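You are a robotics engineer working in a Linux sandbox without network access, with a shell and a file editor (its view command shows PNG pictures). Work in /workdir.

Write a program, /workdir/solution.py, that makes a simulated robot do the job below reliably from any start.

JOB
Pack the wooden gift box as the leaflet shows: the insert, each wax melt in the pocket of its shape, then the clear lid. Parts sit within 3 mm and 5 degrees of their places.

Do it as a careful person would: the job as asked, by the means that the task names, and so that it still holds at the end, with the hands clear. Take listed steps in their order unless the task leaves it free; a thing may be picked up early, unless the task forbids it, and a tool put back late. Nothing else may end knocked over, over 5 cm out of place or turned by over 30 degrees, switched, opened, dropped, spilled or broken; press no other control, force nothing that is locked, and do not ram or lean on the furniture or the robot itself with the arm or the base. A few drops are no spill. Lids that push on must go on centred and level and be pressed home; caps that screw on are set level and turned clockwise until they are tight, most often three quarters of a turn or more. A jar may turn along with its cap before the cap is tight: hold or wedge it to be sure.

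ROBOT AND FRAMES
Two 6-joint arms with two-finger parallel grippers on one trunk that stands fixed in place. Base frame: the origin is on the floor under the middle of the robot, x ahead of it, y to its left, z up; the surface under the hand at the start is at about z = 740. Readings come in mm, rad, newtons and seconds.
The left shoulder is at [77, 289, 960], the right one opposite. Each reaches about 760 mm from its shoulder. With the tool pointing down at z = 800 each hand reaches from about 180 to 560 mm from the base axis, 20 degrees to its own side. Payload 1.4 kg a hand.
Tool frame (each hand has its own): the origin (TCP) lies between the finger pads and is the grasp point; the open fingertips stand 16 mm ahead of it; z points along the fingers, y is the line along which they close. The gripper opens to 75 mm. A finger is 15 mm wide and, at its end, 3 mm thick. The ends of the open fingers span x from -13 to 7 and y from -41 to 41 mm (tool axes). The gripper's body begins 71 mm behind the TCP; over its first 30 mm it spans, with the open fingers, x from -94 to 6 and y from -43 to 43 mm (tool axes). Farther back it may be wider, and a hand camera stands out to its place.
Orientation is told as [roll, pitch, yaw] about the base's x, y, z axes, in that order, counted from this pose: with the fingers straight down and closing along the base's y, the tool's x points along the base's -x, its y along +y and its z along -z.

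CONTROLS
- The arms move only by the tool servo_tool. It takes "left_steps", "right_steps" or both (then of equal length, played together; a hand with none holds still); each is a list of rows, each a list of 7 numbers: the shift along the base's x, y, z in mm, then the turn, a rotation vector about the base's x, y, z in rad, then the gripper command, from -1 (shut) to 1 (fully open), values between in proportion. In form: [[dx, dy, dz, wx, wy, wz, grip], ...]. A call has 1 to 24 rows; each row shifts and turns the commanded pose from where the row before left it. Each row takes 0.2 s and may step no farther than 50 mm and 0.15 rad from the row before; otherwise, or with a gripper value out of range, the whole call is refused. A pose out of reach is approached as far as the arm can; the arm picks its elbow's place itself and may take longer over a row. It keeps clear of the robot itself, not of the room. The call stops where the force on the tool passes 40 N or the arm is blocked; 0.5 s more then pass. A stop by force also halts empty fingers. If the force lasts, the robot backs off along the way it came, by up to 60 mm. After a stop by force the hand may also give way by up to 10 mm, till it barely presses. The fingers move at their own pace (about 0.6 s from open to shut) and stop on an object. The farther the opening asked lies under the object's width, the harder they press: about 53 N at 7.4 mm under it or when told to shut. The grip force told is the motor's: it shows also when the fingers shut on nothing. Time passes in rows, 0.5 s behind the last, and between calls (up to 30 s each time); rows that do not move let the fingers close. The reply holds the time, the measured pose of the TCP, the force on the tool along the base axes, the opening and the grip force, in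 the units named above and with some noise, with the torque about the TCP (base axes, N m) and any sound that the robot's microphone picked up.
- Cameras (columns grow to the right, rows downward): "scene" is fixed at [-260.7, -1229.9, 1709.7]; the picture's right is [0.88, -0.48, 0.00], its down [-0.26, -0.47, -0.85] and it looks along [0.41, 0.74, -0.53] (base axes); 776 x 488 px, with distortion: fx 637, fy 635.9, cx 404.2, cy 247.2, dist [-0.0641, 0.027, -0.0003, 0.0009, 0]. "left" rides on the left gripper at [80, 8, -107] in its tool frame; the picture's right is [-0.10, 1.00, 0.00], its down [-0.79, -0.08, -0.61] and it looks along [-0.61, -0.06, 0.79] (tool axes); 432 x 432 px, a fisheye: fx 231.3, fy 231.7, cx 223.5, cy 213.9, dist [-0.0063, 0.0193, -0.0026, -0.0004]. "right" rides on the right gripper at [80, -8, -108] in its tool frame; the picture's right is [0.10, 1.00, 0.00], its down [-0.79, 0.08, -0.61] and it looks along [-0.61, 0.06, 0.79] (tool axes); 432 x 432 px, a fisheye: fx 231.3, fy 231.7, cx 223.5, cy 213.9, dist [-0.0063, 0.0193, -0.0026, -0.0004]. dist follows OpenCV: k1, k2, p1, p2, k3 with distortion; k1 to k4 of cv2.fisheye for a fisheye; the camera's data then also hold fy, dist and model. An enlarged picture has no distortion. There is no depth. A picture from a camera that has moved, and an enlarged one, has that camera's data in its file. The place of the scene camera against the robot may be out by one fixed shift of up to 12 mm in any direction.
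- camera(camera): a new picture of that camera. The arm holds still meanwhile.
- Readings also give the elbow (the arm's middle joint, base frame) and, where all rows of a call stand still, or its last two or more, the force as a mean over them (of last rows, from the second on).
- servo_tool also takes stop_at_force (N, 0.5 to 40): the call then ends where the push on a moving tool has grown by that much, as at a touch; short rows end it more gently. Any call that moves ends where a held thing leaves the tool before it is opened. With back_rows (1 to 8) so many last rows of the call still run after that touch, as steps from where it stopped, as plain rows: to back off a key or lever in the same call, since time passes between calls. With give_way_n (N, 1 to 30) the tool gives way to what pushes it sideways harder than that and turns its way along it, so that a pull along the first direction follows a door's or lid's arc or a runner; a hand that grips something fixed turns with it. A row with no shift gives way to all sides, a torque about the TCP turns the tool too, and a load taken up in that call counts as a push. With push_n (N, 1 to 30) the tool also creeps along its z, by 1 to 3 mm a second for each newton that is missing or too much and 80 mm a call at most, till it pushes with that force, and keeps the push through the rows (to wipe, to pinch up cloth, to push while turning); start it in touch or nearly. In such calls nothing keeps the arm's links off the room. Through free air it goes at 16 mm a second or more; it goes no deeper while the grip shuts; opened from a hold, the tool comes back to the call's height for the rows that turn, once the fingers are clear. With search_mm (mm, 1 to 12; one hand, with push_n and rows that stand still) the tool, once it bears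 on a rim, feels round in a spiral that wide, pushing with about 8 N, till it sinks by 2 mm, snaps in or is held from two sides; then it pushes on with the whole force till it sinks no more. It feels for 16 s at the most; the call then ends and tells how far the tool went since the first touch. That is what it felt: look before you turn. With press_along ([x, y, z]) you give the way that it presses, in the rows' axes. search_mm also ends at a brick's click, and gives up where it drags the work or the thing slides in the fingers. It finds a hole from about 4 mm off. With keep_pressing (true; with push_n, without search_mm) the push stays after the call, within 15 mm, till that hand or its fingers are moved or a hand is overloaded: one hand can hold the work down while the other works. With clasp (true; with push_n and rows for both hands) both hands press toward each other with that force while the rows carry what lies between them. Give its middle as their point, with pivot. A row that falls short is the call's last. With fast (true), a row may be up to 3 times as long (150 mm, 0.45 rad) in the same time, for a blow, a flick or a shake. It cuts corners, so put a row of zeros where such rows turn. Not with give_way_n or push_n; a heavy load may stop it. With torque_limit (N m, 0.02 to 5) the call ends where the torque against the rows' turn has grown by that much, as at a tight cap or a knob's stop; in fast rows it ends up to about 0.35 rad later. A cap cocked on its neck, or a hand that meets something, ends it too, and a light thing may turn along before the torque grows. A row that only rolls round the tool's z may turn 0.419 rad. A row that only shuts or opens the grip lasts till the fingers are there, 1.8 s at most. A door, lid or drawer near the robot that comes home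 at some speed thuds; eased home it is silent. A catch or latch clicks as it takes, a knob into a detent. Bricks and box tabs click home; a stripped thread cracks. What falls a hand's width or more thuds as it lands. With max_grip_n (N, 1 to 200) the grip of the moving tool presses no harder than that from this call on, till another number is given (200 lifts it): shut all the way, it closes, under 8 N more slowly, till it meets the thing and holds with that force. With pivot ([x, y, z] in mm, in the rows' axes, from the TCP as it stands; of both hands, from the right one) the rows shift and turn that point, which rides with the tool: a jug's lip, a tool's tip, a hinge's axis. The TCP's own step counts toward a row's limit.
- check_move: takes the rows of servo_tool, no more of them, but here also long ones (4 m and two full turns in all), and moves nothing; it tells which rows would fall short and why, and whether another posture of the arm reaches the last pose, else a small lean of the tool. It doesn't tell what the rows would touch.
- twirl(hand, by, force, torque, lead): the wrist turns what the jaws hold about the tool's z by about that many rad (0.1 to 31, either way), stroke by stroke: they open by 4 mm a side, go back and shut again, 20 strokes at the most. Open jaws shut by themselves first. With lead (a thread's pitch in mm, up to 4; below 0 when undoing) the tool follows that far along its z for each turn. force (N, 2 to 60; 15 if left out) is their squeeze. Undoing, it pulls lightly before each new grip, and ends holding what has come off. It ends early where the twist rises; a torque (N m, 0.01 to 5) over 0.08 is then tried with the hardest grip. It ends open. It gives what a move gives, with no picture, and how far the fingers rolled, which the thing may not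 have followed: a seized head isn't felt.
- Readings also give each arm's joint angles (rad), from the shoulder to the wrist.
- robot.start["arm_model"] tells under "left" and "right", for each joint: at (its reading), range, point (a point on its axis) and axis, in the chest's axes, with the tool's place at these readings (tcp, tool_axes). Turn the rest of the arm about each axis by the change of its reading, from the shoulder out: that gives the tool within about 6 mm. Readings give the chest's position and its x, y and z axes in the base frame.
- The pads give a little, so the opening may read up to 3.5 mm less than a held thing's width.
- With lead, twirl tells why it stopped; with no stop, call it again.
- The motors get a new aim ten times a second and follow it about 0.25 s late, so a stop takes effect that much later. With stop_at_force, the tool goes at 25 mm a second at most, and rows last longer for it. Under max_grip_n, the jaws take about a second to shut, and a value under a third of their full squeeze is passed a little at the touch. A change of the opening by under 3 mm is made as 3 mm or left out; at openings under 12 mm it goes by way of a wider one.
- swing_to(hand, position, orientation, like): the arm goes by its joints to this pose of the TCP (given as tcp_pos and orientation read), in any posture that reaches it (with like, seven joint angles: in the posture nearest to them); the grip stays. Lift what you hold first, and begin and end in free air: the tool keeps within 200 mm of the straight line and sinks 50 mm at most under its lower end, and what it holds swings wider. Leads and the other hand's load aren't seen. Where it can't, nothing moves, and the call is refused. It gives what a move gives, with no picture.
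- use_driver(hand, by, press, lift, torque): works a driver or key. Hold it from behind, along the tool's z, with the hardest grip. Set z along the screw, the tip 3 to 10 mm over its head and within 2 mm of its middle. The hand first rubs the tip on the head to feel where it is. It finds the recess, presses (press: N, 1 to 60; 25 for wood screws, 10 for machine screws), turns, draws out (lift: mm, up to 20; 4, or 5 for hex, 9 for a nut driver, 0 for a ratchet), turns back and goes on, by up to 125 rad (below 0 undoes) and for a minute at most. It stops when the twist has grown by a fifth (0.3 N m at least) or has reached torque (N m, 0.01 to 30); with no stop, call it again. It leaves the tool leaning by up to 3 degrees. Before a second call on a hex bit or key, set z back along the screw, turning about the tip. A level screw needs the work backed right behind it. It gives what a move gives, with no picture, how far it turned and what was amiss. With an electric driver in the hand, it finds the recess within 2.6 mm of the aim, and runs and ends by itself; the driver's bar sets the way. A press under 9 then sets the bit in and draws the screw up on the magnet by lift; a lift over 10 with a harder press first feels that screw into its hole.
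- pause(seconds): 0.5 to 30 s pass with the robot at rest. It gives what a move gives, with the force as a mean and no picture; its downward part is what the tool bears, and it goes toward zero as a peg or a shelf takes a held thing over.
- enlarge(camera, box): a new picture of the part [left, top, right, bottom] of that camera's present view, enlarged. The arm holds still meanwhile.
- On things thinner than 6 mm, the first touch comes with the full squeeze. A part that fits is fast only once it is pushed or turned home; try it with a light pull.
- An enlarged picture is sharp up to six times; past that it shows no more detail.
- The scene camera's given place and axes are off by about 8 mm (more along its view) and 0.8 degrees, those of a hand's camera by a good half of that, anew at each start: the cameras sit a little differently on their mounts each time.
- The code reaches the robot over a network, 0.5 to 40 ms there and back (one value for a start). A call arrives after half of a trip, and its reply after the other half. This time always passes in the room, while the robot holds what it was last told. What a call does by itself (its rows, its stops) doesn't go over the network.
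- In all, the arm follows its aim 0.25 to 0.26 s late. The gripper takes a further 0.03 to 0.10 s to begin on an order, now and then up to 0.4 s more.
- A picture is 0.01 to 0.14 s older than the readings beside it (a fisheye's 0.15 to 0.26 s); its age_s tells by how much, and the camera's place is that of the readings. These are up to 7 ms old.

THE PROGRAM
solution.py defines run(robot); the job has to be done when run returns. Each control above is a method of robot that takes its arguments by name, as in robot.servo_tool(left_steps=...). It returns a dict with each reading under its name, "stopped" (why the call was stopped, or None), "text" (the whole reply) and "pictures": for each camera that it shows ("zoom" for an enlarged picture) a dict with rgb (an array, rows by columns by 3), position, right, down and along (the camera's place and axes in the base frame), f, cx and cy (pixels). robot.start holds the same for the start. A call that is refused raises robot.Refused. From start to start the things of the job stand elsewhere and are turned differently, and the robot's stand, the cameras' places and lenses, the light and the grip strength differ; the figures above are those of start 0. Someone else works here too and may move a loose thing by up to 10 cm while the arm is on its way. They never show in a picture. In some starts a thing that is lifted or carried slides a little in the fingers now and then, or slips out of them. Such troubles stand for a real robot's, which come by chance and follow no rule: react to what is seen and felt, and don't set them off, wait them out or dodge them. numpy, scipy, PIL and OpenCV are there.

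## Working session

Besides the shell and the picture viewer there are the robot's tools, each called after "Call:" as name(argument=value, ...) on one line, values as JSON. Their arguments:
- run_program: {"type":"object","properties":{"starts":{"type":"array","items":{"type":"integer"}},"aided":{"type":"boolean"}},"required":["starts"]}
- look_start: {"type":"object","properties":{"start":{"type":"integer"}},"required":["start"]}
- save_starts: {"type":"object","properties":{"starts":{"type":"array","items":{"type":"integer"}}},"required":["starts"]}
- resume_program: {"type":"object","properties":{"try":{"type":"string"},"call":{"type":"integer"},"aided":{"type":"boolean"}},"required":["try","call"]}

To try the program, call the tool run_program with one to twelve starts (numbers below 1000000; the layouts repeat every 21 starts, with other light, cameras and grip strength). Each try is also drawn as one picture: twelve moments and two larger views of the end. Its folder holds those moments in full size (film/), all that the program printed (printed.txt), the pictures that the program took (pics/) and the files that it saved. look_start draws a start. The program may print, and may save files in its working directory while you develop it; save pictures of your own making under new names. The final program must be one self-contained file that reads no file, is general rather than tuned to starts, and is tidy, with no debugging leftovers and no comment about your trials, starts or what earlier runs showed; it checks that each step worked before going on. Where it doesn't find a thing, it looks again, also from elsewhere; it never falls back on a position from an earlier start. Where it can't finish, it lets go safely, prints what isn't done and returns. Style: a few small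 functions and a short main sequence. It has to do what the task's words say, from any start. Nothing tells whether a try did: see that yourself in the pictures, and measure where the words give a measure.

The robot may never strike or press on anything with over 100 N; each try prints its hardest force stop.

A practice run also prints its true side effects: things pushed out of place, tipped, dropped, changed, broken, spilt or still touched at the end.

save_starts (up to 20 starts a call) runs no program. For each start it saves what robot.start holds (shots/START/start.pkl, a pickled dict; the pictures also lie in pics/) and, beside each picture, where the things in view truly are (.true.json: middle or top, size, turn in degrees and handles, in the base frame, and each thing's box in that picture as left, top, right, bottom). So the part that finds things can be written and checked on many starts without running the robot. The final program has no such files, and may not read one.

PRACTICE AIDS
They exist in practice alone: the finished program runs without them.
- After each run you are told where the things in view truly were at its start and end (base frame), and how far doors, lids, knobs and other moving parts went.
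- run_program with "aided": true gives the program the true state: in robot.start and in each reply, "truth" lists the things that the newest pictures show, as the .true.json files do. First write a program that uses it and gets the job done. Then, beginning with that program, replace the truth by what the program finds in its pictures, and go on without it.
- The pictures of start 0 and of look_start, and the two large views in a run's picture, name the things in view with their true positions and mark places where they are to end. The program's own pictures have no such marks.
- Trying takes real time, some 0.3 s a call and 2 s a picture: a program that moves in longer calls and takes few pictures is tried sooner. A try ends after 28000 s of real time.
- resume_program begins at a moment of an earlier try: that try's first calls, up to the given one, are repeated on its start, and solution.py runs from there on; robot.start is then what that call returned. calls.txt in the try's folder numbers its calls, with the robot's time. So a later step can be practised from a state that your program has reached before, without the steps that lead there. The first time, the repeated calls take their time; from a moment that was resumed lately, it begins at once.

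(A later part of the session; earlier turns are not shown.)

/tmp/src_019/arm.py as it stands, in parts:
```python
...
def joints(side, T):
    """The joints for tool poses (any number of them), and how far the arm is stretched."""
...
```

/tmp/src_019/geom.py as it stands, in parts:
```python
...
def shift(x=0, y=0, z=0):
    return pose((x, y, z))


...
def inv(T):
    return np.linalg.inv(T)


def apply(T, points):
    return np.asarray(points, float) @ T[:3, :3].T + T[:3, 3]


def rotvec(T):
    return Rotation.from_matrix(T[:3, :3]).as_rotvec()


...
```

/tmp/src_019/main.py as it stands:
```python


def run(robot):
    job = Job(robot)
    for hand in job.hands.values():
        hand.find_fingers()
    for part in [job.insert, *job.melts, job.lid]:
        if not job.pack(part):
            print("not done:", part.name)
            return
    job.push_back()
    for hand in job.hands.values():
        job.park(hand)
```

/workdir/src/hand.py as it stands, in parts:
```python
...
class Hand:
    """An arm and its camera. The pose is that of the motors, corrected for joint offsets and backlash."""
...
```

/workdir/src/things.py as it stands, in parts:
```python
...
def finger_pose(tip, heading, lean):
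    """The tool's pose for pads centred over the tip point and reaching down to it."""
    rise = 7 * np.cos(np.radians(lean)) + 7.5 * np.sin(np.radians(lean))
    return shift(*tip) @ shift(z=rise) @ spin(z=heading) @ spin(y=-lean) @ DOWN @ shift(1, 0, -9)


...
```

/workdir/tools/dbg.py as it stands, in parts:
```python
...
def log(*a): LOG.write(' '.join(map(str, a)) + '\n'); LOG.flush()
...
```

```bash
cd /workdir && cat src/steps.py src/main.py build.sh; cat tools/dbg.py
```

```text
# ---------------------------------------------------------------- the steps

PARK = {side: shift(290, 390 * sign, 940) @ spin(z=-15 * sign) @ DOWN for side, sign in SIDE.items()}
LOOKOUTS = [(side, shift(x, y * SIDE[side], 930) @ spin(y=-lean) @ DOWN)
            for spots in ([(460, 170, 10), (330, 170, 0)], [(540, 120, 18), (480, 300, 10), (330, 300, 0), (400, 30, 5)])
            for side in SIDE for x, y, lean in spots]


class Job:
    def __init__(self, robot):
        self.hands = {side: Hand(robot, side) for side in SIDE}
        self.box, self.insert, self.melts, self.lid = make_things()
        self.things = [self.box, self.insert, self.lid, *self.melts]
        self.ground, self.drawn, self.inspected = None, 0, False

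    def others(self, *parts):
        return [thing for thing in self.things if thing not in parts and not thing.lost and not getattr(thing.holder, "lost", False)]

    def held_by(self, holder):
        return [thing for thing in self.things if thing.holder is holder]

    def guide(self, part):
        """The thing by which the part's place is seen."""
        return self.box if part is self.insert else self.insert

    def unpacked(self):
        riders = self.held_by(self.insert)
        return [part for part in (self.insert, *self.melts, self.lid) if (self.box if part is self.insert else part) not in riders]

    # ---- moving

    def travel(self, hand, goal):
        """Go to the goal, high enough to pass over everything, and higher beside the job's own stretch of the table."""
        load = self.held_by(hand)
        points = np.concatenate([*hand_points(hand.gap), *(apply(thing.local, thing.rim()) for thing in load)])
        _, middle, width = self.ground or (0, 0, 0)
        for top in min(hand.pose[2, 3], goal[2, 3]) + np.arange(0, 151, 10):
            A, B = (shift(z=max(0, top - T[2, 3])) @ T for T in (hand.pose, goal))
            path = placed(np.array([tool_pose(hand.side, q) for q in way(hand.side, A, B, 15, False)]), points)
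            lowest = TABLE + np.where(np.abs(path[..., 1] - middle) > width + 30, 105, 34)
            if (path[..., 2] > lowest).all() and clearances(path, self.others(*load)).min() > 14:
                break
        if top > hand.pose[2, 3] + 2:
            hand.move(A, 12)
        hand.move(B, 22, straight=False)
        if top > goal[2, 3] + 2:
            hand.move(goal, 12)
        hand.doubt = 0.9 * hand.doubt + 0.1 * DOUBT

    def park(self, hand):
        if np.linalg.norm((hand.pose - PARK[hand.side])[:3, 3]) > 30:
            hand.rise(max(0, 860 - hand.pose[2, 3]), 15)
            self.travel(hand, PARK[hand.side])

    def use(self, side):
        """The hand of that side, with the other one out of its way."""
        for hand in self.hands.values():
            if hand.side != side:
                self.park(hand)
        return self.hands[side]

    # ---- seeing

    def measure(self, hand, view, thing, off, loose=False, turns=None, need=0.6):
        """Fit the thing to the picture within some mm of where it is expected. A loose thing may lie tilted."""
        level, eye = not loose and thing.holder is not hand, view.camera[:3, 3]
        expected = levelled(thing.pose, self.floor(thing)) if level else thing.pose
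        model, floor = thing.model, expected[2, 3]
        for rider in self.held_by(thing):
            model = model.joined(rider.model, rider.local, shown=off > 10)
        others = [(other.model, other.pose) for other in self.others(thing, *self.held_by(thing))]
        turns = turns or [spin(z=k * off * (0.12 if thing.large else 0.5)) for k in (0, -1, 1, -2, 2)]
        steps = round(np.sqrt(hand.sway(expected)[1][2, 2]) / 3.5 - 0.4) if level else int(off > 6)
        rises = 7 * np.array(sorted(range(-steps, steps + 1), key=abs))
        poses = [(along_sight(eye, expected, floor + z) if level else shift(z=z) @ expected) @ turn for z in rises for turn in turns]

        def prior(T):
            if not level:
                return (T, spread([6, 6, 8], [5, 5, 5])) if off > 4 else (expected, spread([1.5] * 3, [1] * 3))
            centre, doubt = along_sight(eye, levelled(T, T[2, 3]), floor), spread([0, 0, 10], [20, 20, 0])
            doubt[np.ix_(LEVEL, LEVEL)] = hand.sway(centre)[1]
            return centre, doubt

        found, T, left = locate(view, model, poses, off, others, prior)
        if found < need:
            return False
        if level:
            T = hand.calibrate(T, left, floor)
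            view.camera = hand.pose @ hand.mount
        thing.pose, thing.lost = T, False
        return True

    def floor(self, thing):
        """The height on which the thing stands."""
        return TABLE + (FLOOR if thing is self.insert and self.box.holder else 0)

    def check(self, hand, thing, off, loose=False):
        """Look at the thing, and again more widely; it counts as lost if it isn't there."""
        for reach in (off, 2 * off, 32):
            if self.measure(hand, hand.look(thing.corners(), reach / 110), thing, reach, loose):
                return
        thing.lost = thing.holder is not hand
        raise Stopped(f"the {thing.name} isn't where it was")

    def survey(self, hand):
        """Look for the lost things from where the hand is."""
        view = hand.wide()
        for thing in (thing for thing in self.things if thing.lost):
            yaws = (0, 180, -5, 5, 175, 185) if thing.large else range(0, 360 // len(thing.turns), 12)
            last = thing.pose
            for thing.pose in likely_poses(view, thing):
                close = hand.look(thing.corners())
                seen = self.measure(hand, close, thing, 16, turns=[spin(z=yaw) for yaw in yaws], need=0.68)
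                view.camera = hand.pose @ hand.mount
                if seen and close.shows(close.pixels(apply(thing.pose, thing.rim()))).mean() > 0.8:
                    break
            else:
                thing.pose, thing.lost = last, True

    def search(self):
        """Go from one lookout to the next till nothing is lost."""
        for side, lookout in LOOKOUTS:
            if not any(thing.lost for thing in self.things):
                break
            if not any(thing.large for thing in self.held_by(self.hands[side])):
                self.travel(self.use(side), lookout)
                self.survey(self.hands[side])
        if not self.box.holder and yaw_of(self.box.pose) > 0:
            self.box.pose = self.box.pose @ spin(z=180)
        if not self.ground and not self.box.lost:
            x, y = self.box.pose[:2, 3]
            self.ground = x, y, max(np.abs(thing.corners()[:, 1] - y).max() for thing in self.others(*self.melts))

    def sight(self, hand, part, off):
        """Measure the part and what it goes into in one picture; gives the part's misfit."""
        guide = self.guide(part)
        view = hand.wide() if part.large else hand.look(apply(part.pose, at_height(rectangle(50, 50), 0)))
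        if not self.measure(hand, view, part, 4, loose=True, need=0.72):
            self.check(hand, part, 7, loose=True)
        if not self.measure(hand, view, guide, off):
            self.check(hand, guide, max(off, 8))
        return part.misfit()

    def inspect(self, side):
        """Look at the filled box from above: measure how it lies round the insert, and see that every melt sits."""
        hand = self.use(side)
        self.travel(hand, shift(*self.insert.pose[:2, 3], TABLE + 120) @ shift(-20) @ spin(y=-25) @ DOWN)
        self.check(hand, self.insert, 24)
        self.check(hand, self.insert, 4)
        for thing in self.held_by(self.insert):
            nominal, view = thing.local, hand.look(thing.corners())
            seen = self.measure(hand, view, thing, 3, loose=True, need=0.5)
            if thing is self.box:
                thing.local = levelled(along_sight(apply(inv(self.insert.pose), view.camera[:3, 3]), thing.local, -FLOOR), -FLOOR)
            elif seen and thing.sits():
                thing.local = nominal
            else:
                thing.pass_to(None)
                thing.lost = not seen
        self.inspected = self.unpacked() == [self.lid]

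    # ---- handling

    def pick(self, hand, part, grip, width):
        hand.open(opening(width))
        self.travel(hand, shift(z=45) @ part.pose @ grip)
        planned = part.pose
        self.check(hand, part, 14)
        if np.linalg.norm((part.pose - planned)[:3, 3]) > 40 or angle(inv(planned) @ part.pose) > 15:
            raise Stopped(f"the {part.name} has moved")
        hand.settle(shift(z=18) @ part.pose @ grip, 2)
        for _ in range(4):
            self.check(hand, part, 5)
            if np.linalg.norm((part.pose @ grip - hand.pose)[:3, 3]) < 1.8:
                break
            hand.settle(part.pose @ grip, 1)
        self.lift(hand, part, width)

    def lift(self, hand, part, width):
        hand.shut(part.squeeze)
        if abs(hand.gap - width) > min(6, 0.6 * width):
            raise Stopped(f"the fingers missed the {part.name}")
        part.pass_to(hand)
        hand.rise(22)
        self.check(hand, part, 5)

    def put_down(self, hand, part, spot):
        self.travel(hand, shift(z=35) @ spot @ inv(part.local))
        self.check(hand, part, 6)
        hand.settle(spot @ inv(part.local), 1.5, 2)
        part.pass_to(None)
        hand.open(hand.gap + 12)
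        hand.rise(30)
        self.check(hand, part, 8)

    def put_in(self, hand, part, goal):
        """Line the part up just over its place and lower it by the shoulder alone, till it enters."""
        self.travel(hand, goal @ shift(z=part.depth + (40 if part.large else 26)) @ inv(part.local))
        self.sight(hand, part, 20)
        hand.settle(part.goal() @ shift(z=part.depth + 13) @ inv(part.local), 2, 3)
        self.sight(hand, part, 5)
        for bias in (0, 0, 1.3, -1.3, 0, 2.5, -2.5):
            self.line_up(hand, part, bias)
            hand.swoop(0, part.misfit()[2] + 1)
            aside, _, high = self.sight(hand, part, 4)
            if high < part.depth - (2.5 if aside > 1.6 else 0):
                return self.leave(hand, part)
            hand.swoop(0, -8)
            self.sight(hand, part, 4)
        self.guide(part).lost = True
        raise Stopped(f"the {part.name} doesn't go in")

    def line_up(self, hand, part, bias):
        """Correct by the joints' readings and check by eye, till the part hovers right. The bias shifts it along the line of sight."""
        for attempt in range(8):
            mouth = shift(*bias * unit((part.pose - hand.pose @ hand.mount)[:3, 3] * [1, 1, 0])) @ part.goal() @ shift(z=part.depth - 2)
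            within = (1.3 if part.large else 0.8) + 0.1 * attempt
            for nudges in range(8):
                change, off = hand.correction(mouth, part)
                if off < within:
                    break
                hand.swoop(change, -10 if part.large else -7.5, learn=True)
            if not nudges:
                break
            self.sight(hand, part, 4)

    def leave(self, hand, part):
        """Let go of the part in its place, and take it out again unless it sinks home."""
        width = hand.gap
        part.pass_to(None)
        part.pose = part.goal()
        hand.open(width + 12)
        self.sight(hand, part, 4)
        if not part.sits():
            self.lift(hand, part, width)
            raise Stopped(f"the {part.name} didn't sink home")
        rider = self.box if part is self.insert else part
        rider.local = inv(part.place) if part is self.insert else inv(self.insert.pose) @ part.goal()
        rider.holder, self.insert.model = self.insert, insert_model(boxed=True)
        hand.rise(30)

    def recover(self):
        """After a step that went wrong: bring the hands up, and give up as lost what has left the fingers."""
        for hand in self.hands.values():
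            if hand.grip == -1 and (not self.held_by(hand) or hand.is_empty()):
                for part in self.held_by(hand):
                    part.pass_to(None)
                    part.lost = True
                hand.open(hand.gap + 12)
            if hand.pose[2, 3] < TABLE + 110:
                hand.rise(35)

    def advance(self, part):
        """Take the part, and bring it to its place or to a spot where it can be taken better."""
        self.search()
        if part.lost or self.guide(part).lost:
            raise Stopped(f"the {part.name} or its place can't be found")
        if not part.holder:
            self.draw_near(part)
            side, grip, _, _ = plan(part, self.others(part), self.ground)
            if part is self.lid and not self.inspected:
                return self.inspect(side)
            self.pick(self.use(side), part, *grip)
            part.failures = 0
        side, _, target, final = plan(part, self.others(part), self.ground)
        (self.put_in if final else self.put_down)(self.use(side), part, target)

    def attempt(self, step, *arguments):
        """Whether the step ran through without a mishap."""
        try:
            step(*arguments)
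            return True
        except Stopped as trouble:
            print(trouble)
            self.recover()
            return False

    # ---- bringing the box within reach

    def shove(self, tip, leans, gap, by):
        """Slide the box away from the robot, or toward it, with both fingertips at this point of the insert's frame."""
        grips = [(finger_pose(tip, 90, lean), gap) for lean in leans]
        cost = grip_costs(grips, [self.insert.pose, self.insert.pose @ shift(y=by)]).sum(0)
        arm, k = np.unravel_index(cost.argmin(), cost.shape)
        hand = self.use(list(SIDE)[arm])
        hand.open(gap)
        self.travel(hand, shift(z=45) @ self.insert.pose @ grips[k][0])
        self.check(hand, self.insert, 14)
        before = self.insert.pose
        hand.settle(before @ grips[k][0], 1.5)
        hand.move(before @ shift(y=by + 8 * np.sign(by)) @ grips[k][0], 5)
        self.insert.pose = before @ shift(y=by)
        hand.move(before @ shift(y=by) @ grips[k][0], 5)
        hand.rise(45)
        self.check(hand, self.insert, 14)
        self.drawn -= (inv(before) @ self.insert.pose)[1, 3]

    def draw_near(self, part):
        """Draw the box nearer by the insert's rib if the arms reach the part's place badly and the table is free."""
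        loose = [thing for thing in self.others(self.insert) if not thing.holder]
        nearer = 0
        while part is not self.insert and nearer < 170 and end_costs(part, part.grips, (), nearer).min() > (0.7 if part.large else 2.6):
            if clearances(apply(shift(-nearer - 10) @ self.box.pose, self.box.rim()), loose).min() < 8:
                break
            nearer += 10
        if nearer > 10:
            self.shove((0, 22, PLATE + 3), range(24, 51, 3), 54, -nearer)

    def push_back(self):
        if self.drawn > 25:
            self.shove((0, -89, -2), [46], 60, self.drawn)


def run(robot):
    job = Job(robot)
    for hand in job.hands.values():
        hand.find_fingers()
    while job.unpacked() and job.unpacked()[0].rounds < 10:
        part = job.unpacked()[0]
        part.rounds += 1
        if not job.attempt(job.advance, part):
            part.failures += 1
    job.attempt(job.push_back)
    for hand in job.hands.values():
        job.park(hand)
    for part in job.unpacked():
        print("not done:", part.name)
#!/bin/sh
# usage: build.sh main-file [nodbg]
cd /workdir; cat src/geom.py src/fit.py src/parts.py src/things.py src/spot.py src/arm.py src/hand.py src/plan.py src/steps.py ${1:-src/main.py} > solution.py
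[ -z "$2" ] && cat tools/dbg.py >> solution.py
python3 -m py_compile solution.py


# ================================================================ dev harness (not part of the final program)
import pickle, time, traceback
np.set_printoptions(precision=1, suppress=True, linewidth=200)
LOG = open('log.txt', 'w'); REC = []; STATE = dict(n=0, truth=[], t=0)
def log(*a): LOG.write(' '.join(map(str, a)) + '\n'); LOG.flush()
class Spy:
    def __init__(s, robot): s.r = robot; s.start = robot.start; s.Refused = robot.Refused
    def __getattr__(s, name):
        def call(**k):
            r = getattr(s.r, name)(**k); STATE['n'] += 1; STATE['z'] = STATE.get('z', -1) + (name == 'enlarge')
            if r.get('truth'): STATE['truth'] = r['truth']
            STATE['t'] = r.get('time_s', STATE['t']); STATE['last'] = r
            if r.get('stopped'): log('   !!STOP', r['stopped'])
            for line in str(r.get('text', '')).split('\n'):
                if any(w in line.lower() for w in ('sound', 'thud', 'click', 'hear', 'short', 'keeps clear')): log('   !!', line[:200])
            return r
        return call
def truth_of(name):
    key = {'box': 'gift box', 'insert': 'insert', 'lid': 'ribboned lid'}.get(name, name + ' wax')
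    for t in STATE['truth']:
        if key in t['name']: return t
def tstr(name):
    t = truth_of(name)
    return '' if not t else 'true %s z%s yaw %s tilt %s' % (t['centre'][:2], t['foot_top_z'][0], t['yaw'], t['tilt'])
def pstr(T): return '%s yaw %.1f tilt %.1f' % (T[:3, 3], yaw_of(T), tilt_of(T))
_fit = fit
def fit(view, model, T, *a, **k):
    r = _fit(view, model, T, *a, **k); STATE.setdefault('found', []).append(r[0]); STATE['fit'] = r; return r
def hook(cls, name, before=None, after=None):
    f = getattr(cls, name)
    def g(*a, **k):
        if before: before(*a, **k)
        r = f(*a, **k)
        if after: after(r, *a, **k)
        return r
    setattr(cls, name, g)
def m0(job, hand, view, thing, *a, **k):
    STATE['found'] = []
    REC.append(dict(n=STATE['n'], pic=STATE['pic'], riders=[(o.name, o.local) for o in job.held_by(thing)], name=thing.name, camera=view.camera.copy(), prior=thing.pose.copy(), hand=hand.pose, gap=hand.gap, side=hand.side, args=(a, k),
                    motors=hand.motors.copy(), play=hand.play.copy(), offsets=hand.offsets.copy(), doubt=hand.doubt.copy(), mount=hand.mount, held=thing.holder is hand,
                    others=[(o.name, o.pose) for o in job.others(thing)], truth=STATE['truth']))
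def m1(r, job, hand, view, thing, *a, **k):
    REC[-1].update(ok=r, pose=thing.pose.copy(), found=STATE['found'], after=view.camera.copy())
    log('  #%d %s %s %s f%d' % (STATE['n'], thing.name, 'ok' if r else 'FAIL', '%.2f(%d)' % (max(STATE['found']), len(STATE['found'])), view.f), pstr(thing.pose), tstr(thing.name))
hook(Job, 'measure', m0, m1)
hook(Job, 'sight', None, lambda r, *a, **k: log('  misfit %.1f %.1f %.1f' % r, apply(inv(a[2].goal()), a[2].pose[:3, 3]), np.degrees(rotvec(inv(a[2].goal()) @ a[2].pose))))
for nm in ('pick', 'put_in', 'put_down', 'leave', 'inspect', 'shove', 'recover'):
    if hasattr(Job, nm): hook(Job, nm, lambda *a, nm=nm, **k: log('%s #%d t%.0f' % (nm.upper(), STATE['n'], STATE['t']), *[getattr(x, 'name', getattr(x, 'side', '')) for x in a[1:]]))
hook(Hand, 'settle', lambda h, *a, **k: STATE.update(n0=STATE['n']), lambda r, h, goal, *a, **k: log('  settle x%d' % (STATE['n'] - STATE['n0']), (h.pose - goal)[:3, 3], '%.1fdeg' % angle(inv(goal) @ h.pose), 'F', np.array(STATE['last'][h.side + '_wrist_force'])))
hook(Hand, 'shut', None, lambda r, h, *a: log('  shut gap', h.gap, STATE['last'][h.side + '_gripper_force']))
hook(Hand, 'find_fingers', None, lambda r, h: log('fingers', h.side, '%.2f' % STATE['fit'][0], (h.mount @ inv(inv(h.reading(h.robot.start)) @ camera_pose(h.lens)))[:3, 3]))
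def sw0(h, change, down, **k): STATE['q0'] = h.links.copy()
def sw1(r, h, change, down, **k): log('    swoop', np.round(1000 * (change + np.zeros(6))).astype(int), '%.1f' % down, 'did', np.round(1000 * (h.links - STATE['q0'])).astype(int), 'off %.1f' % STATE.get('off', 0))
hook(Hand, 'swoop', sw0, sw1)
hook(Hand, 'correction', None, lambda r, *a: STATE.update(off=r[1]))
_plan = plan
def plan(part, *a, **k):
    r = _plan(part, *a, **k); G = part.pose @ r[1][0]; hd = lambda G: np.degrees(np.arctan2(-G[0, 1], G[1, 1]))
    log(' plan %s width %.0f lean %.0f head %.0f>%.0f' % (r[0], r[1][1], np.degrees(np.arccos(-G[2, 2].clip(-1, 1))), hd(G), hd(r[2] @ r[1][0])), '' if r[3] else 'via ' + pstr(r[2])); return r
_print = print
def print(*a): log('PRINT #%d' % STATE['n'], *a); _print(*a)
hook(Job, 'survey', None, lambda r, job, hand: log('SURVEY #%d lost' % STATE['n'], [t.name for t in job.things if t.lost], hand.side, hand.offsets * 1000))
def v1(v, h, p):
    STATE['pic'] = dict(png=cv2.imencode('.png', p['rgb'])[1].tobytes(), f=p['f'], cx=p['cx'], cy=p['cy'])
    REC.append(dict(n=STATE['n'], pic=STATE['pic'], name='zoom', camera=v.camera, gap=h.gap, mount=h.mount, hand=h.pose, truth=STATE['truth']))
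hook(Hand, 'view', None, v1)
_run = run
def run(robot):
    t0 = time.process_time()
    try: _run(Spy(robot))
    except Exception: log(traceback.format_exc()); print(traceback.format_exc()[-600:])
    log('END calls %d sim %.0f cpu %.0f' % (STATE['n'], STATE['t'], time.process_time() - t0))
    pickle.dump(REC, open('rec.pkl', 'wb'))
```

```bash
cd /workdir && python3 tools/sum.py 022_start9 | cut -c1-220 | head -70; ls runs/022_start9 | head; cat tools/sum.py
```

```text
022_start9 S S S S S S S 
 inse#51R in (3.1 3.4) leave <#85 the insert didn't sink home> in (1.8 3.8) leave 
 star#100R in (1.1 6.2) leave 
 hexa#145L in (1.4 5.9) leave 
 hear#178L down 
 hear#212L in (1.2 1.4) leave 
 tria#271L {left hand out of reach, approached as far as the arm c} {left hand out of reach, approached as far as the arm c} <#302 the fingers missed the triangle> 
 tria#304L <#337 the fingers missed the triangle> 
 tria#339L <#372 the fingers missed the triangle> 
 tria#374L <#407 the fingers missed the triangle> 
 tria#409L <#442 the fingers missed the triangle> 
 tria#444L <#477 the fingers missed the triangle> 
 tria#479L <#512 the fingers missed the triangle> 
 tria#514L <#547 the fingers missed the triangle> 
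 tria#549L <#582 the fingers missed the triangle> 
 tria#584L <#617 the fingers missed the triangle> <#622 not done: triangle> <#622 not done: square> <#622 not done: drop> <#622 not done: lid> 
 END calls 622 sim 987 cpu 78
calls.txt
film
film.png
log.txt
pics
printed.txt
rec.pkl
solution.py
"""sum.py RUN : a compact story of each log"""
import sys,glob,re
for d in sorted(glob.glob(f'/workdir/runs/{sys.argv[1]}*')):
    try: L=open(d+'/log.txt').read().split('\n')
    except Exception: print(d,'no log'); continue
    out=[]
    for i,l in enumerate(L):
        w=l.split()
        if l.startswith('PICK'): out.append('\n '+w[4][:4]+w[1]+w[3][0].upper())
        elif l.startswith('PUT_IN'): out.append('in')
        elif l.startswith('PUT_DOWN'): out.append('down')
        elif l.startswith('LEAVE'): out.append('leave')
        elif l.startswith(('SHOVE','INSPECT')): out.append('\n '+w[0].lower()+w[1])
        elif l.startswith('PRINT'): out.append('<'+' '.join(w[1:])[:70]+'>')
        elif l.startswith('SURVEY'): out.append('S')
        elif l.startswith(('END','Traceback')): out.append('\n '+l)
        elif l.startswith('   !!') and 'STOP' not in l: out.append('{'+l[6:60]+'}')
        elif 'swoop [0 0 0 0 0 0]' in l and float(l.split(']')[1].split()[0])>0:
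            m=[x for x in L[i:i+9] if 'misfit' in x][:1]
            if m: out.append('(%s %s)'%(m[0].split()[1],m[0].split()[3]))
    print(d.split('/')[-1],' '.join(out))
```

```bash
cd /workdir && python3 tools/sum.py 022_start5 | cut -c1-220 | head -50
```

```text
022_start5 S S S S S 
 inse#38R down 
 inse#67L in (2.9 11.2) (1.4 11.1) leave <#139 the insert didn't sink home> in (3.3 0.4) leave <#156 the star or its place is out of reach> <#157 the star or its place is out of reach> <#158 the star or its place is out 
 END calls 161 sim 257 cpu 44
```

```bash
cd /workdir && grep -n "PICK" runs/022_start9/log.txt | head; sed -n '/PICK #271/,/PICK #339/p' runs/022_start9/log.txt | cut -c1-200; grep -B3 "PICK #271" runs/022_start9/log.txt | cut -c1-200
```

```text
36:PICK #51 t72 right insert  
95:PICK #100 t148 right star  
145:PICK #145 t219 left hexagon  
180:PICK #178 t271 left heart  
198:PICK #212 t325 left heart  
263:PICK #271 t405 left triangle  
280:PICK #304 t458 left triangle  
295:PICK #339 t515 left triangle  
310:PICK #374 t571 left triangle  
325:PICK #409 t628 left triangle  
PICK #271 t405 left triangle  
  #274 triangle ok 0.91(4) f818 [245.7  94.7 740. ] yaw 21.8 tilt 0.0 true [234.0, 98.0] z740.0 yaw 142.0 tilt 0
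  settle x3 [ 0.3 -0.3 -0.8] 0.4deg F [-0.2  2.4  2.6]
  #278 triangle ok 0.92(2) f1140 [243.8  96.1 739.6] yaw 21.7 tilt 0.0 true [234.0, 98.0] z740.0 yaw 142.0 tilt 0
   !! left hand out of reach, approached as far as the arm can: row 3 (row 3: the arm would meet the robot's body; short by 7.0 mm and 0.0 rad)
   !! left hand out of reach, approached as far as the arm can: row 4 (row 4: the arm would meet the robot's body; short by 5.0 mm and 0.0 rad)
  settle x5 [ 0.5 -0.8 14.4] 0.5deg F [1.  0.7 2.6]
  #284 triangle ok 0.84(7) f1129 [245.1  93.9 739.6] yaw 21.3 tilt 0.0 true [234.0, 98.0] z740.0 yaw 142.0 tilt 0
  settle x5 [ 1.3 -1.3 16.4] 0.3deg F [0.3 0.8 2.4]
  #290 triangle ok 0.91(2) f1140 [245.3  93.3 739.9] yaw 22.0 tilt 0.0 true [234.0, 98.0] z740.0 yaw 142.0 tilt 0
  settle x5 [ 0.9 -1.3 16.7] 0.4deg F [0.9 0.3 2.8]
  #296 triangle ok 0.89(2) f1126 [244.7  94.3 740. ] yaw 21.8 tilt 0.0 true [234.0, 98.0] z740.0 yaw 142.0 tilt 0
  settle x5 [ 1.2 -1.3 17.2] 0.3deg F [0.6 0.5 2.2]
  shut gap 0.0 22.3
PRINT #302 the fingers missed the triangle
RECOVER #302 t454
 plan left width 33 lean 15 head -38>-30 
PICK #304 t458 left triangle  
  #307 triangle ok 0.97(4) f827 [243.1  96.  740.2] yaw 21.7 tilt 0.0 true [234.0, 98.0] z740.0 yaw 142.0 tilt 0
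  settle x5 [ 0.8 -0.7 15.7] 0.5deg F [ 0.5 -0.7  2.5]
  #313 triangle ok 0.96(2) f1168 [241.5  96.8 739.7] yaw 21.6 tilt 0.0 true [234.0, 98.0] z740.0 yaw 142.0 tilt 0
  settle x5 [ 2.1 -0.8 17.4] 0.4deg F [-0.2 -0.5  3.2]
  #319 triangle ok 0.91(2) f1126 [242.9  95.5 740.3] yaw 22.0 tilt 0.0 true [234.0, 98.0] z740.0 yaw 142.0 tilt 0
  settle x5 [ 1.7 -0.5 16.3] 0.3deg F [-0.1 -0.7  2. ]
  #325 triangle ok 0.90(2) f1127 [242.9  95.9 739.5] yaw 21.9 tilt 0.0 true [234.0, 98.0] z740.0 yaw 142.0 tilt 0
  settle x5 [ 1.4 -0.3 16.1] 0.5deg F [ 0.2 -0.6  2. ]
  #331 triangle ok 0.91(2) f1140 [243.1  95.6 740. ] yaw 21.8 tilt 0.0 true [234.0, 98.0] z740.0 yaw 142.0 tilt 0
  settle x5 [ 1.   0.2 16. ] 0.6deg F [ 0.1 -0.4  2.9]
  shut gap 0.0 8.9
PRINT #337 the fingers missed the triangle
RECOVER #337 t511
 plan left width 33 lean 15 head -38>-30 
PICK #339 t515 left triangle  
  #270 insert ok 0.83(7) f427 [470.   16.7 746.2] yaw -90.1 tilt 0.0 true [463.0, 20.0] z746.0 yaw -90.0 tilt 0
  misfit 1.0 0.4 0.7 [ 0.1 -0.8  0.5] [ 0.3  0.3 -0.6]
 plan left width 33 lean 15 head -39>-30 
PICK #271 t405 left triangle  
```

View /workdir/runs/022_start9/film.png

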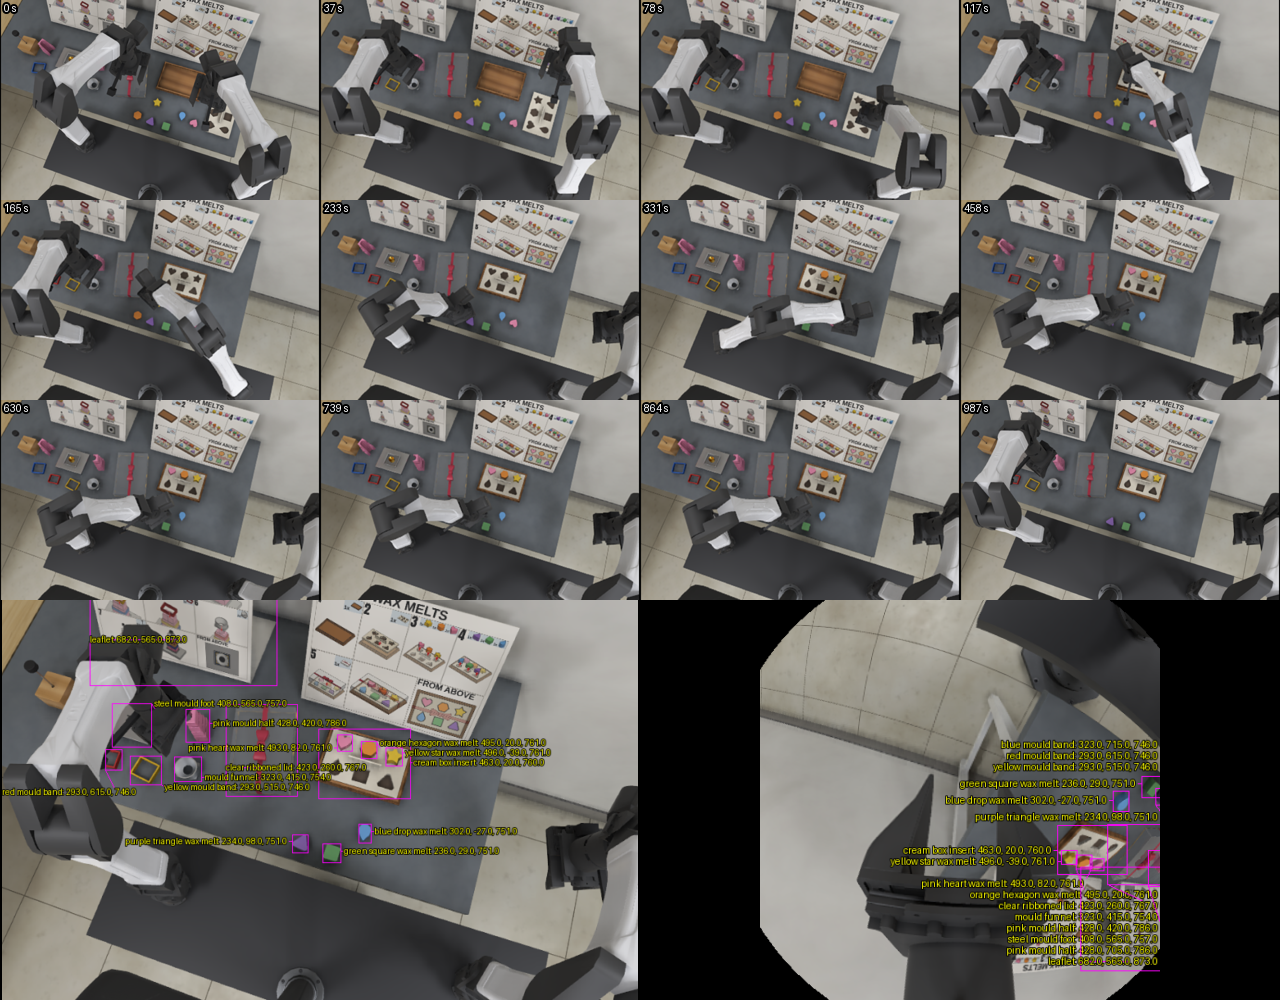

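```bash
cd /workdir && sed -n '279,284p' runs/022_start9/calls.txt | cut -c1-400; cat > /tmp/e.py <<'EOF'


def run(robot):
    h = Hand(robot, "left")
    def rows(T):
        A = h.aim
        U = shift(z=100) @ T
        return [[*(U[:3,3]-A[:3,3]).tolist(), *rotvec(U @ inv(A)).tolist(), 1], [0,0,-100,0,0,0,1]]
    r = robot.check_move(left_steps=rows(finger_pose((245, 95, 750.5), -38, 15)))
    log({k: v for k, v in r.items() if k not in ("pictures", "truth")})
    r = robot.check_move(left_steps=rows(finger_pose((345, 95, 750.5), -38, 15)))
    log({k: v for k, v in r.items() if k not in ("pictures", "truth")})
    for head in (-90, -60, -38, 0, 40):
        for lean in (0, 15, 30):
            T = finger_pose((245, 95, 750.5), head, lean)
            r = robot.check_move(left_steps=rows(T))
            log(head, lean, apply(T, [80, 0, -107]), np.round(joints("left", T)[0], 2), r["text"][:330].replace("\n", " | "))
EOF
./build.sh /tmp/e.py
```

```text
279 416.9 s servo_tool
280 418.2 s servo_tool
281 419.9 s servo_tool
282 421.6 s servo_tool
283 423.4 s servo_tool
284 423.4 s enlarge
```

Call:
run_program(starts=[9], aided=true)

```text
start 9: the program ran to its end; ended at 0 s after 17 calls; force stops 0; side effects: none; picture: runs/023_start9/film.png
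truly, at the start (base frame, mm): cream box insert middle [364.0, -195.0, 754.0], turned -2.0 degrees; pink heart wax melt middle [291.0, -87.0, 751.0], turned 72.0 degrees; orange hexagon wax melt middle [246.0, 166.0, 751.0], turned 11.0 degrees; yellow star wax melt middle [330.0, 102.0, 751.0], turned -6.0 degrees; blue drop wax melt middle [302.0, -27.0, 751.0], turned 97.0 degrees; green square wax melt middle [236.0, 29.0, 751.0], turned 180.0 degrees; purple triangle wax melt middle [234.0, 98.0, 751.0], turned 142.0 degrees; clear ribboned lid middle [423.0, 260.0, 767.0], turned 15.0 degrees; wooden gift box middle [468.0, 25.0, 749.0], turned -90.0 degrees; mould funnel middle [323.0, 415.0, 754.0], turned -80.0 degrees; pink mould half middle [428.0, 420.0, 786.0], turned -70.0 degrees; yellow mould band middle [293.0, 515.0, 746.0], turned -99.0 degrees; leaflet middle [680.0, 9.0, 873.0], turned -90.0 degrees; steel mould foot middle [408.0, 565.0, 757.0], turned -90.0 degrees
truly, at the end (base frame, mm): cream box insert middle [364.0, -195.0, 754.0], turned -2.0 degrees; pink heart wax melt middle [291.0, -87.0, 751.0], turned 72.0 degrees; orange hexagon wax melt middle [246.0, 166.0, 751.0], turned 11.0 degrees; yellow star wax melt middle [330.0, 102.0, 751.0], turned -6.0 degrees; blue drop wax melt middle [302.0, -27.0, 751.0], turned 97.0 degrees; green square wax melt middle [236.0, 29.0, 751.0], turned 180.0 degrees; purple triangle wax melt middle [234.0, 98.0, 751.0], turned 142.0 degrees; clear ribboned lid middle [423.0, 260.0, 767.0], turned 15.0 degrees; wooden gift box middle [468.0, 25.0, 749.0], turned -90.0 degrees; mould funnel middle [323.0, 415.0, 754.0], turned -80.0 degrees; pink mould half middle [428.0, 420.0, 786.0], turned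 -70.0 degrees; yellow mould band middle [293.0, 515.0, 746.0], turned -99.0 degrees; leaflet middle [680.0, 9.0, 873.0], turned -90.0 degrees; steel mould foot middle [408.0, 565.0, 757.0], turned -90.0 degrees
```

```bash
cd /workdir && cut -c1-1200 runs/023_start9/log.txt
```

```text
   !! left hand would fall short: row 2 (row 2: the arm would meet the robot's body; short by 14.0 mm and 0.0 rad; no clear posture reaches the last pose from here; it does with the tool turned by [-0.035, 
{'stopped': None, 'text': "left hand would fall short: row 2 (row 2: the arm would meet the robot's body; short by 14.0 mm and 0.0 rad; no clear posture reaches the last pose from here; it does with the tool turned by [-0.035, 0.262, -0.052] rad about the base axes)", 'left hand would fall short': "row 2 (row 2: the arm would meet the robot's body; short by 14.0 mm and 0.0 rad; no clear posture reaches the last pose from here; it does with the tool turned by [-0.035, 0.262, -0.052] rad about the base axes)"}
{'stopped': None, 'text': 'every row is in reach', 'every row is in reach': ''}
-90 0 [245.  176.  873.5] [-0.9  0.5  2.2  0.5 -0.   0.6] every row is in reach
-90 15 [245.  203.3 850.3] [-0.8  0.3  2.4  0.2 -0.2  0.7] every row is in reach
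-90 30 [245.  223.1 820.3] [-0.7  0.2  2.6 -0.  -0.4  0.8] every row is in reach
-60 0 [204.5 165.1 873.5] [-0.9  0.5  2.1  0.5 -0.   0.2] every row is in reach
-60 15 [190.9 188.8 850.3] [-0.8  0.3  2.4  0.2 -0.1  0.2] every row is in reach
-60 30 [180.9 206.  820.3] [-0.8  0.2  2.7 -0.2 -0.1  0.2] every row is in reach
-38 0 [181.2 144.9 873.5] [-0.8  0.5  2.1  0.5  0.  -0.1] every row is in reach
   !! left hand would fall short: row 2 (row 2: the arm would meet the robot's body; short by 14.0 mm and 0.0 rad; no clear posture reaches the last pose from here; it does with the tool turned by [-0.035, 
-38 15 [159.7 161.7 850.3] [-0.8  0.3  2.4  0.2  0.1 -0.2] left hand would fall short: row 2 (row 2: the arm would meet the robot's body; short by 14.0 mm and 0.0 rad; no clear posture reaches the last pose from here; it does with the tool turned by [-0.035, 0.262, -0.052] rad about the base axes)
   !! left hand would fall short: row 2 (row 2: the arm would meet the robot's body; short by 46.0 mm and 0.0 rad; no clear posture reaches the last pose from here; it does with the tool turned by [-0.349, 
-38 30 [144.  173.9 820.3] [-0.9  0.2  2.7 -0.2  0.1 -0.2] left hand would fall short: row 2 (row 2: the arm would meet the robot's body; short by 46.0 mm and 0.0 rad; no clear posture reaches the last pose from here; it does with the tool turned by [-0.349, 0.279, -0.262] rad about the base axes)
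0 0 [164.   95.  873.5] [-0.7  0.5  2.2  0.5  0.  -0.7] every row is in reach
   !! left hand would fall short: row 2 (row 2: the arm would meet the robot's body; short by 14.0 mm and 0.0 rad; no clear posture reaches the last pose from here; it does with the tool turned by [-0.175, 
0 15 [136.7  95.  850.3] [-0.8  0.3  2.4  0.2  0.2 -0.8] left hand would fall short: row 2 (row 2: the arm would meet the robot's body; short by 14.0 mm and 0.0 rad; no clear posture reaches the last pose from here; it does with the tool turned by [-0.175, 0.192, -0.052] rad about the base axes)
   !! left hand would fall short: row 2 (row 2: the arm would meet the robot's body; short by 47.0 mm and 0.0 rad; no clear posture reaches the last pose from here; it does with the tool turned by [0.0, 0.5
0 30 [116.9  95.  820.3] [-1.   0.2  2.6  0.   0.4 -0.9] left hand would fall short: row 2 (row 2: the arm would meet the robot's body; short by 47.0 mm and 0.0 rad; no clear posture reaches the last pose from here; it does with the tool turned by [0.0, 0.524, 0.0] rad about the base axes)
40 0 [183.   42.9 873.5] [-0.7  0.4  2.3  0.4  0.  -1.4] every row is in reach
   !! left hand would fall short: row 2 (row 2: the arm would meet the robot's body; short by 14.0 mm and 0.0 rad; no clear posture reaches the last pose from here; it does with the tool turned by [-0.262, 
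40 15 [162.1  25.4 850.3] [-0.8  0.4  2.3  0.5  0.3 -1.6] left hand would fall short: row 2 (row 2: the arm would meet the robot's body; short by 14.0 mm and 0.0 rad; no clear posture reaches the last pose from here; it does with the tool turned by [-0.262, 0.035, -0.052] rad about the base axes)
   !! left hand would fall short: row 2 (row 2: the arm would meet the robot's body; short by 46.0 mm and 0.0 rad; no clear posture reaches the last pose from here; it does with the tool turned by [-0.332, 
40 30 [146.8  12.6 820.3] [-1.   0.4  2.3  0.5  0.5 -1.7] left hand would fall short: row 2 (row 2: the arm would meet the robot's body; short by 46.0 mm and 0.0 rad; no clear posture reaches the last pose from here; it does with the tool turned by [-0.332, 0.401, 0.0] rad about the base axes)
END calls 17 sim 0 cpu 0
```

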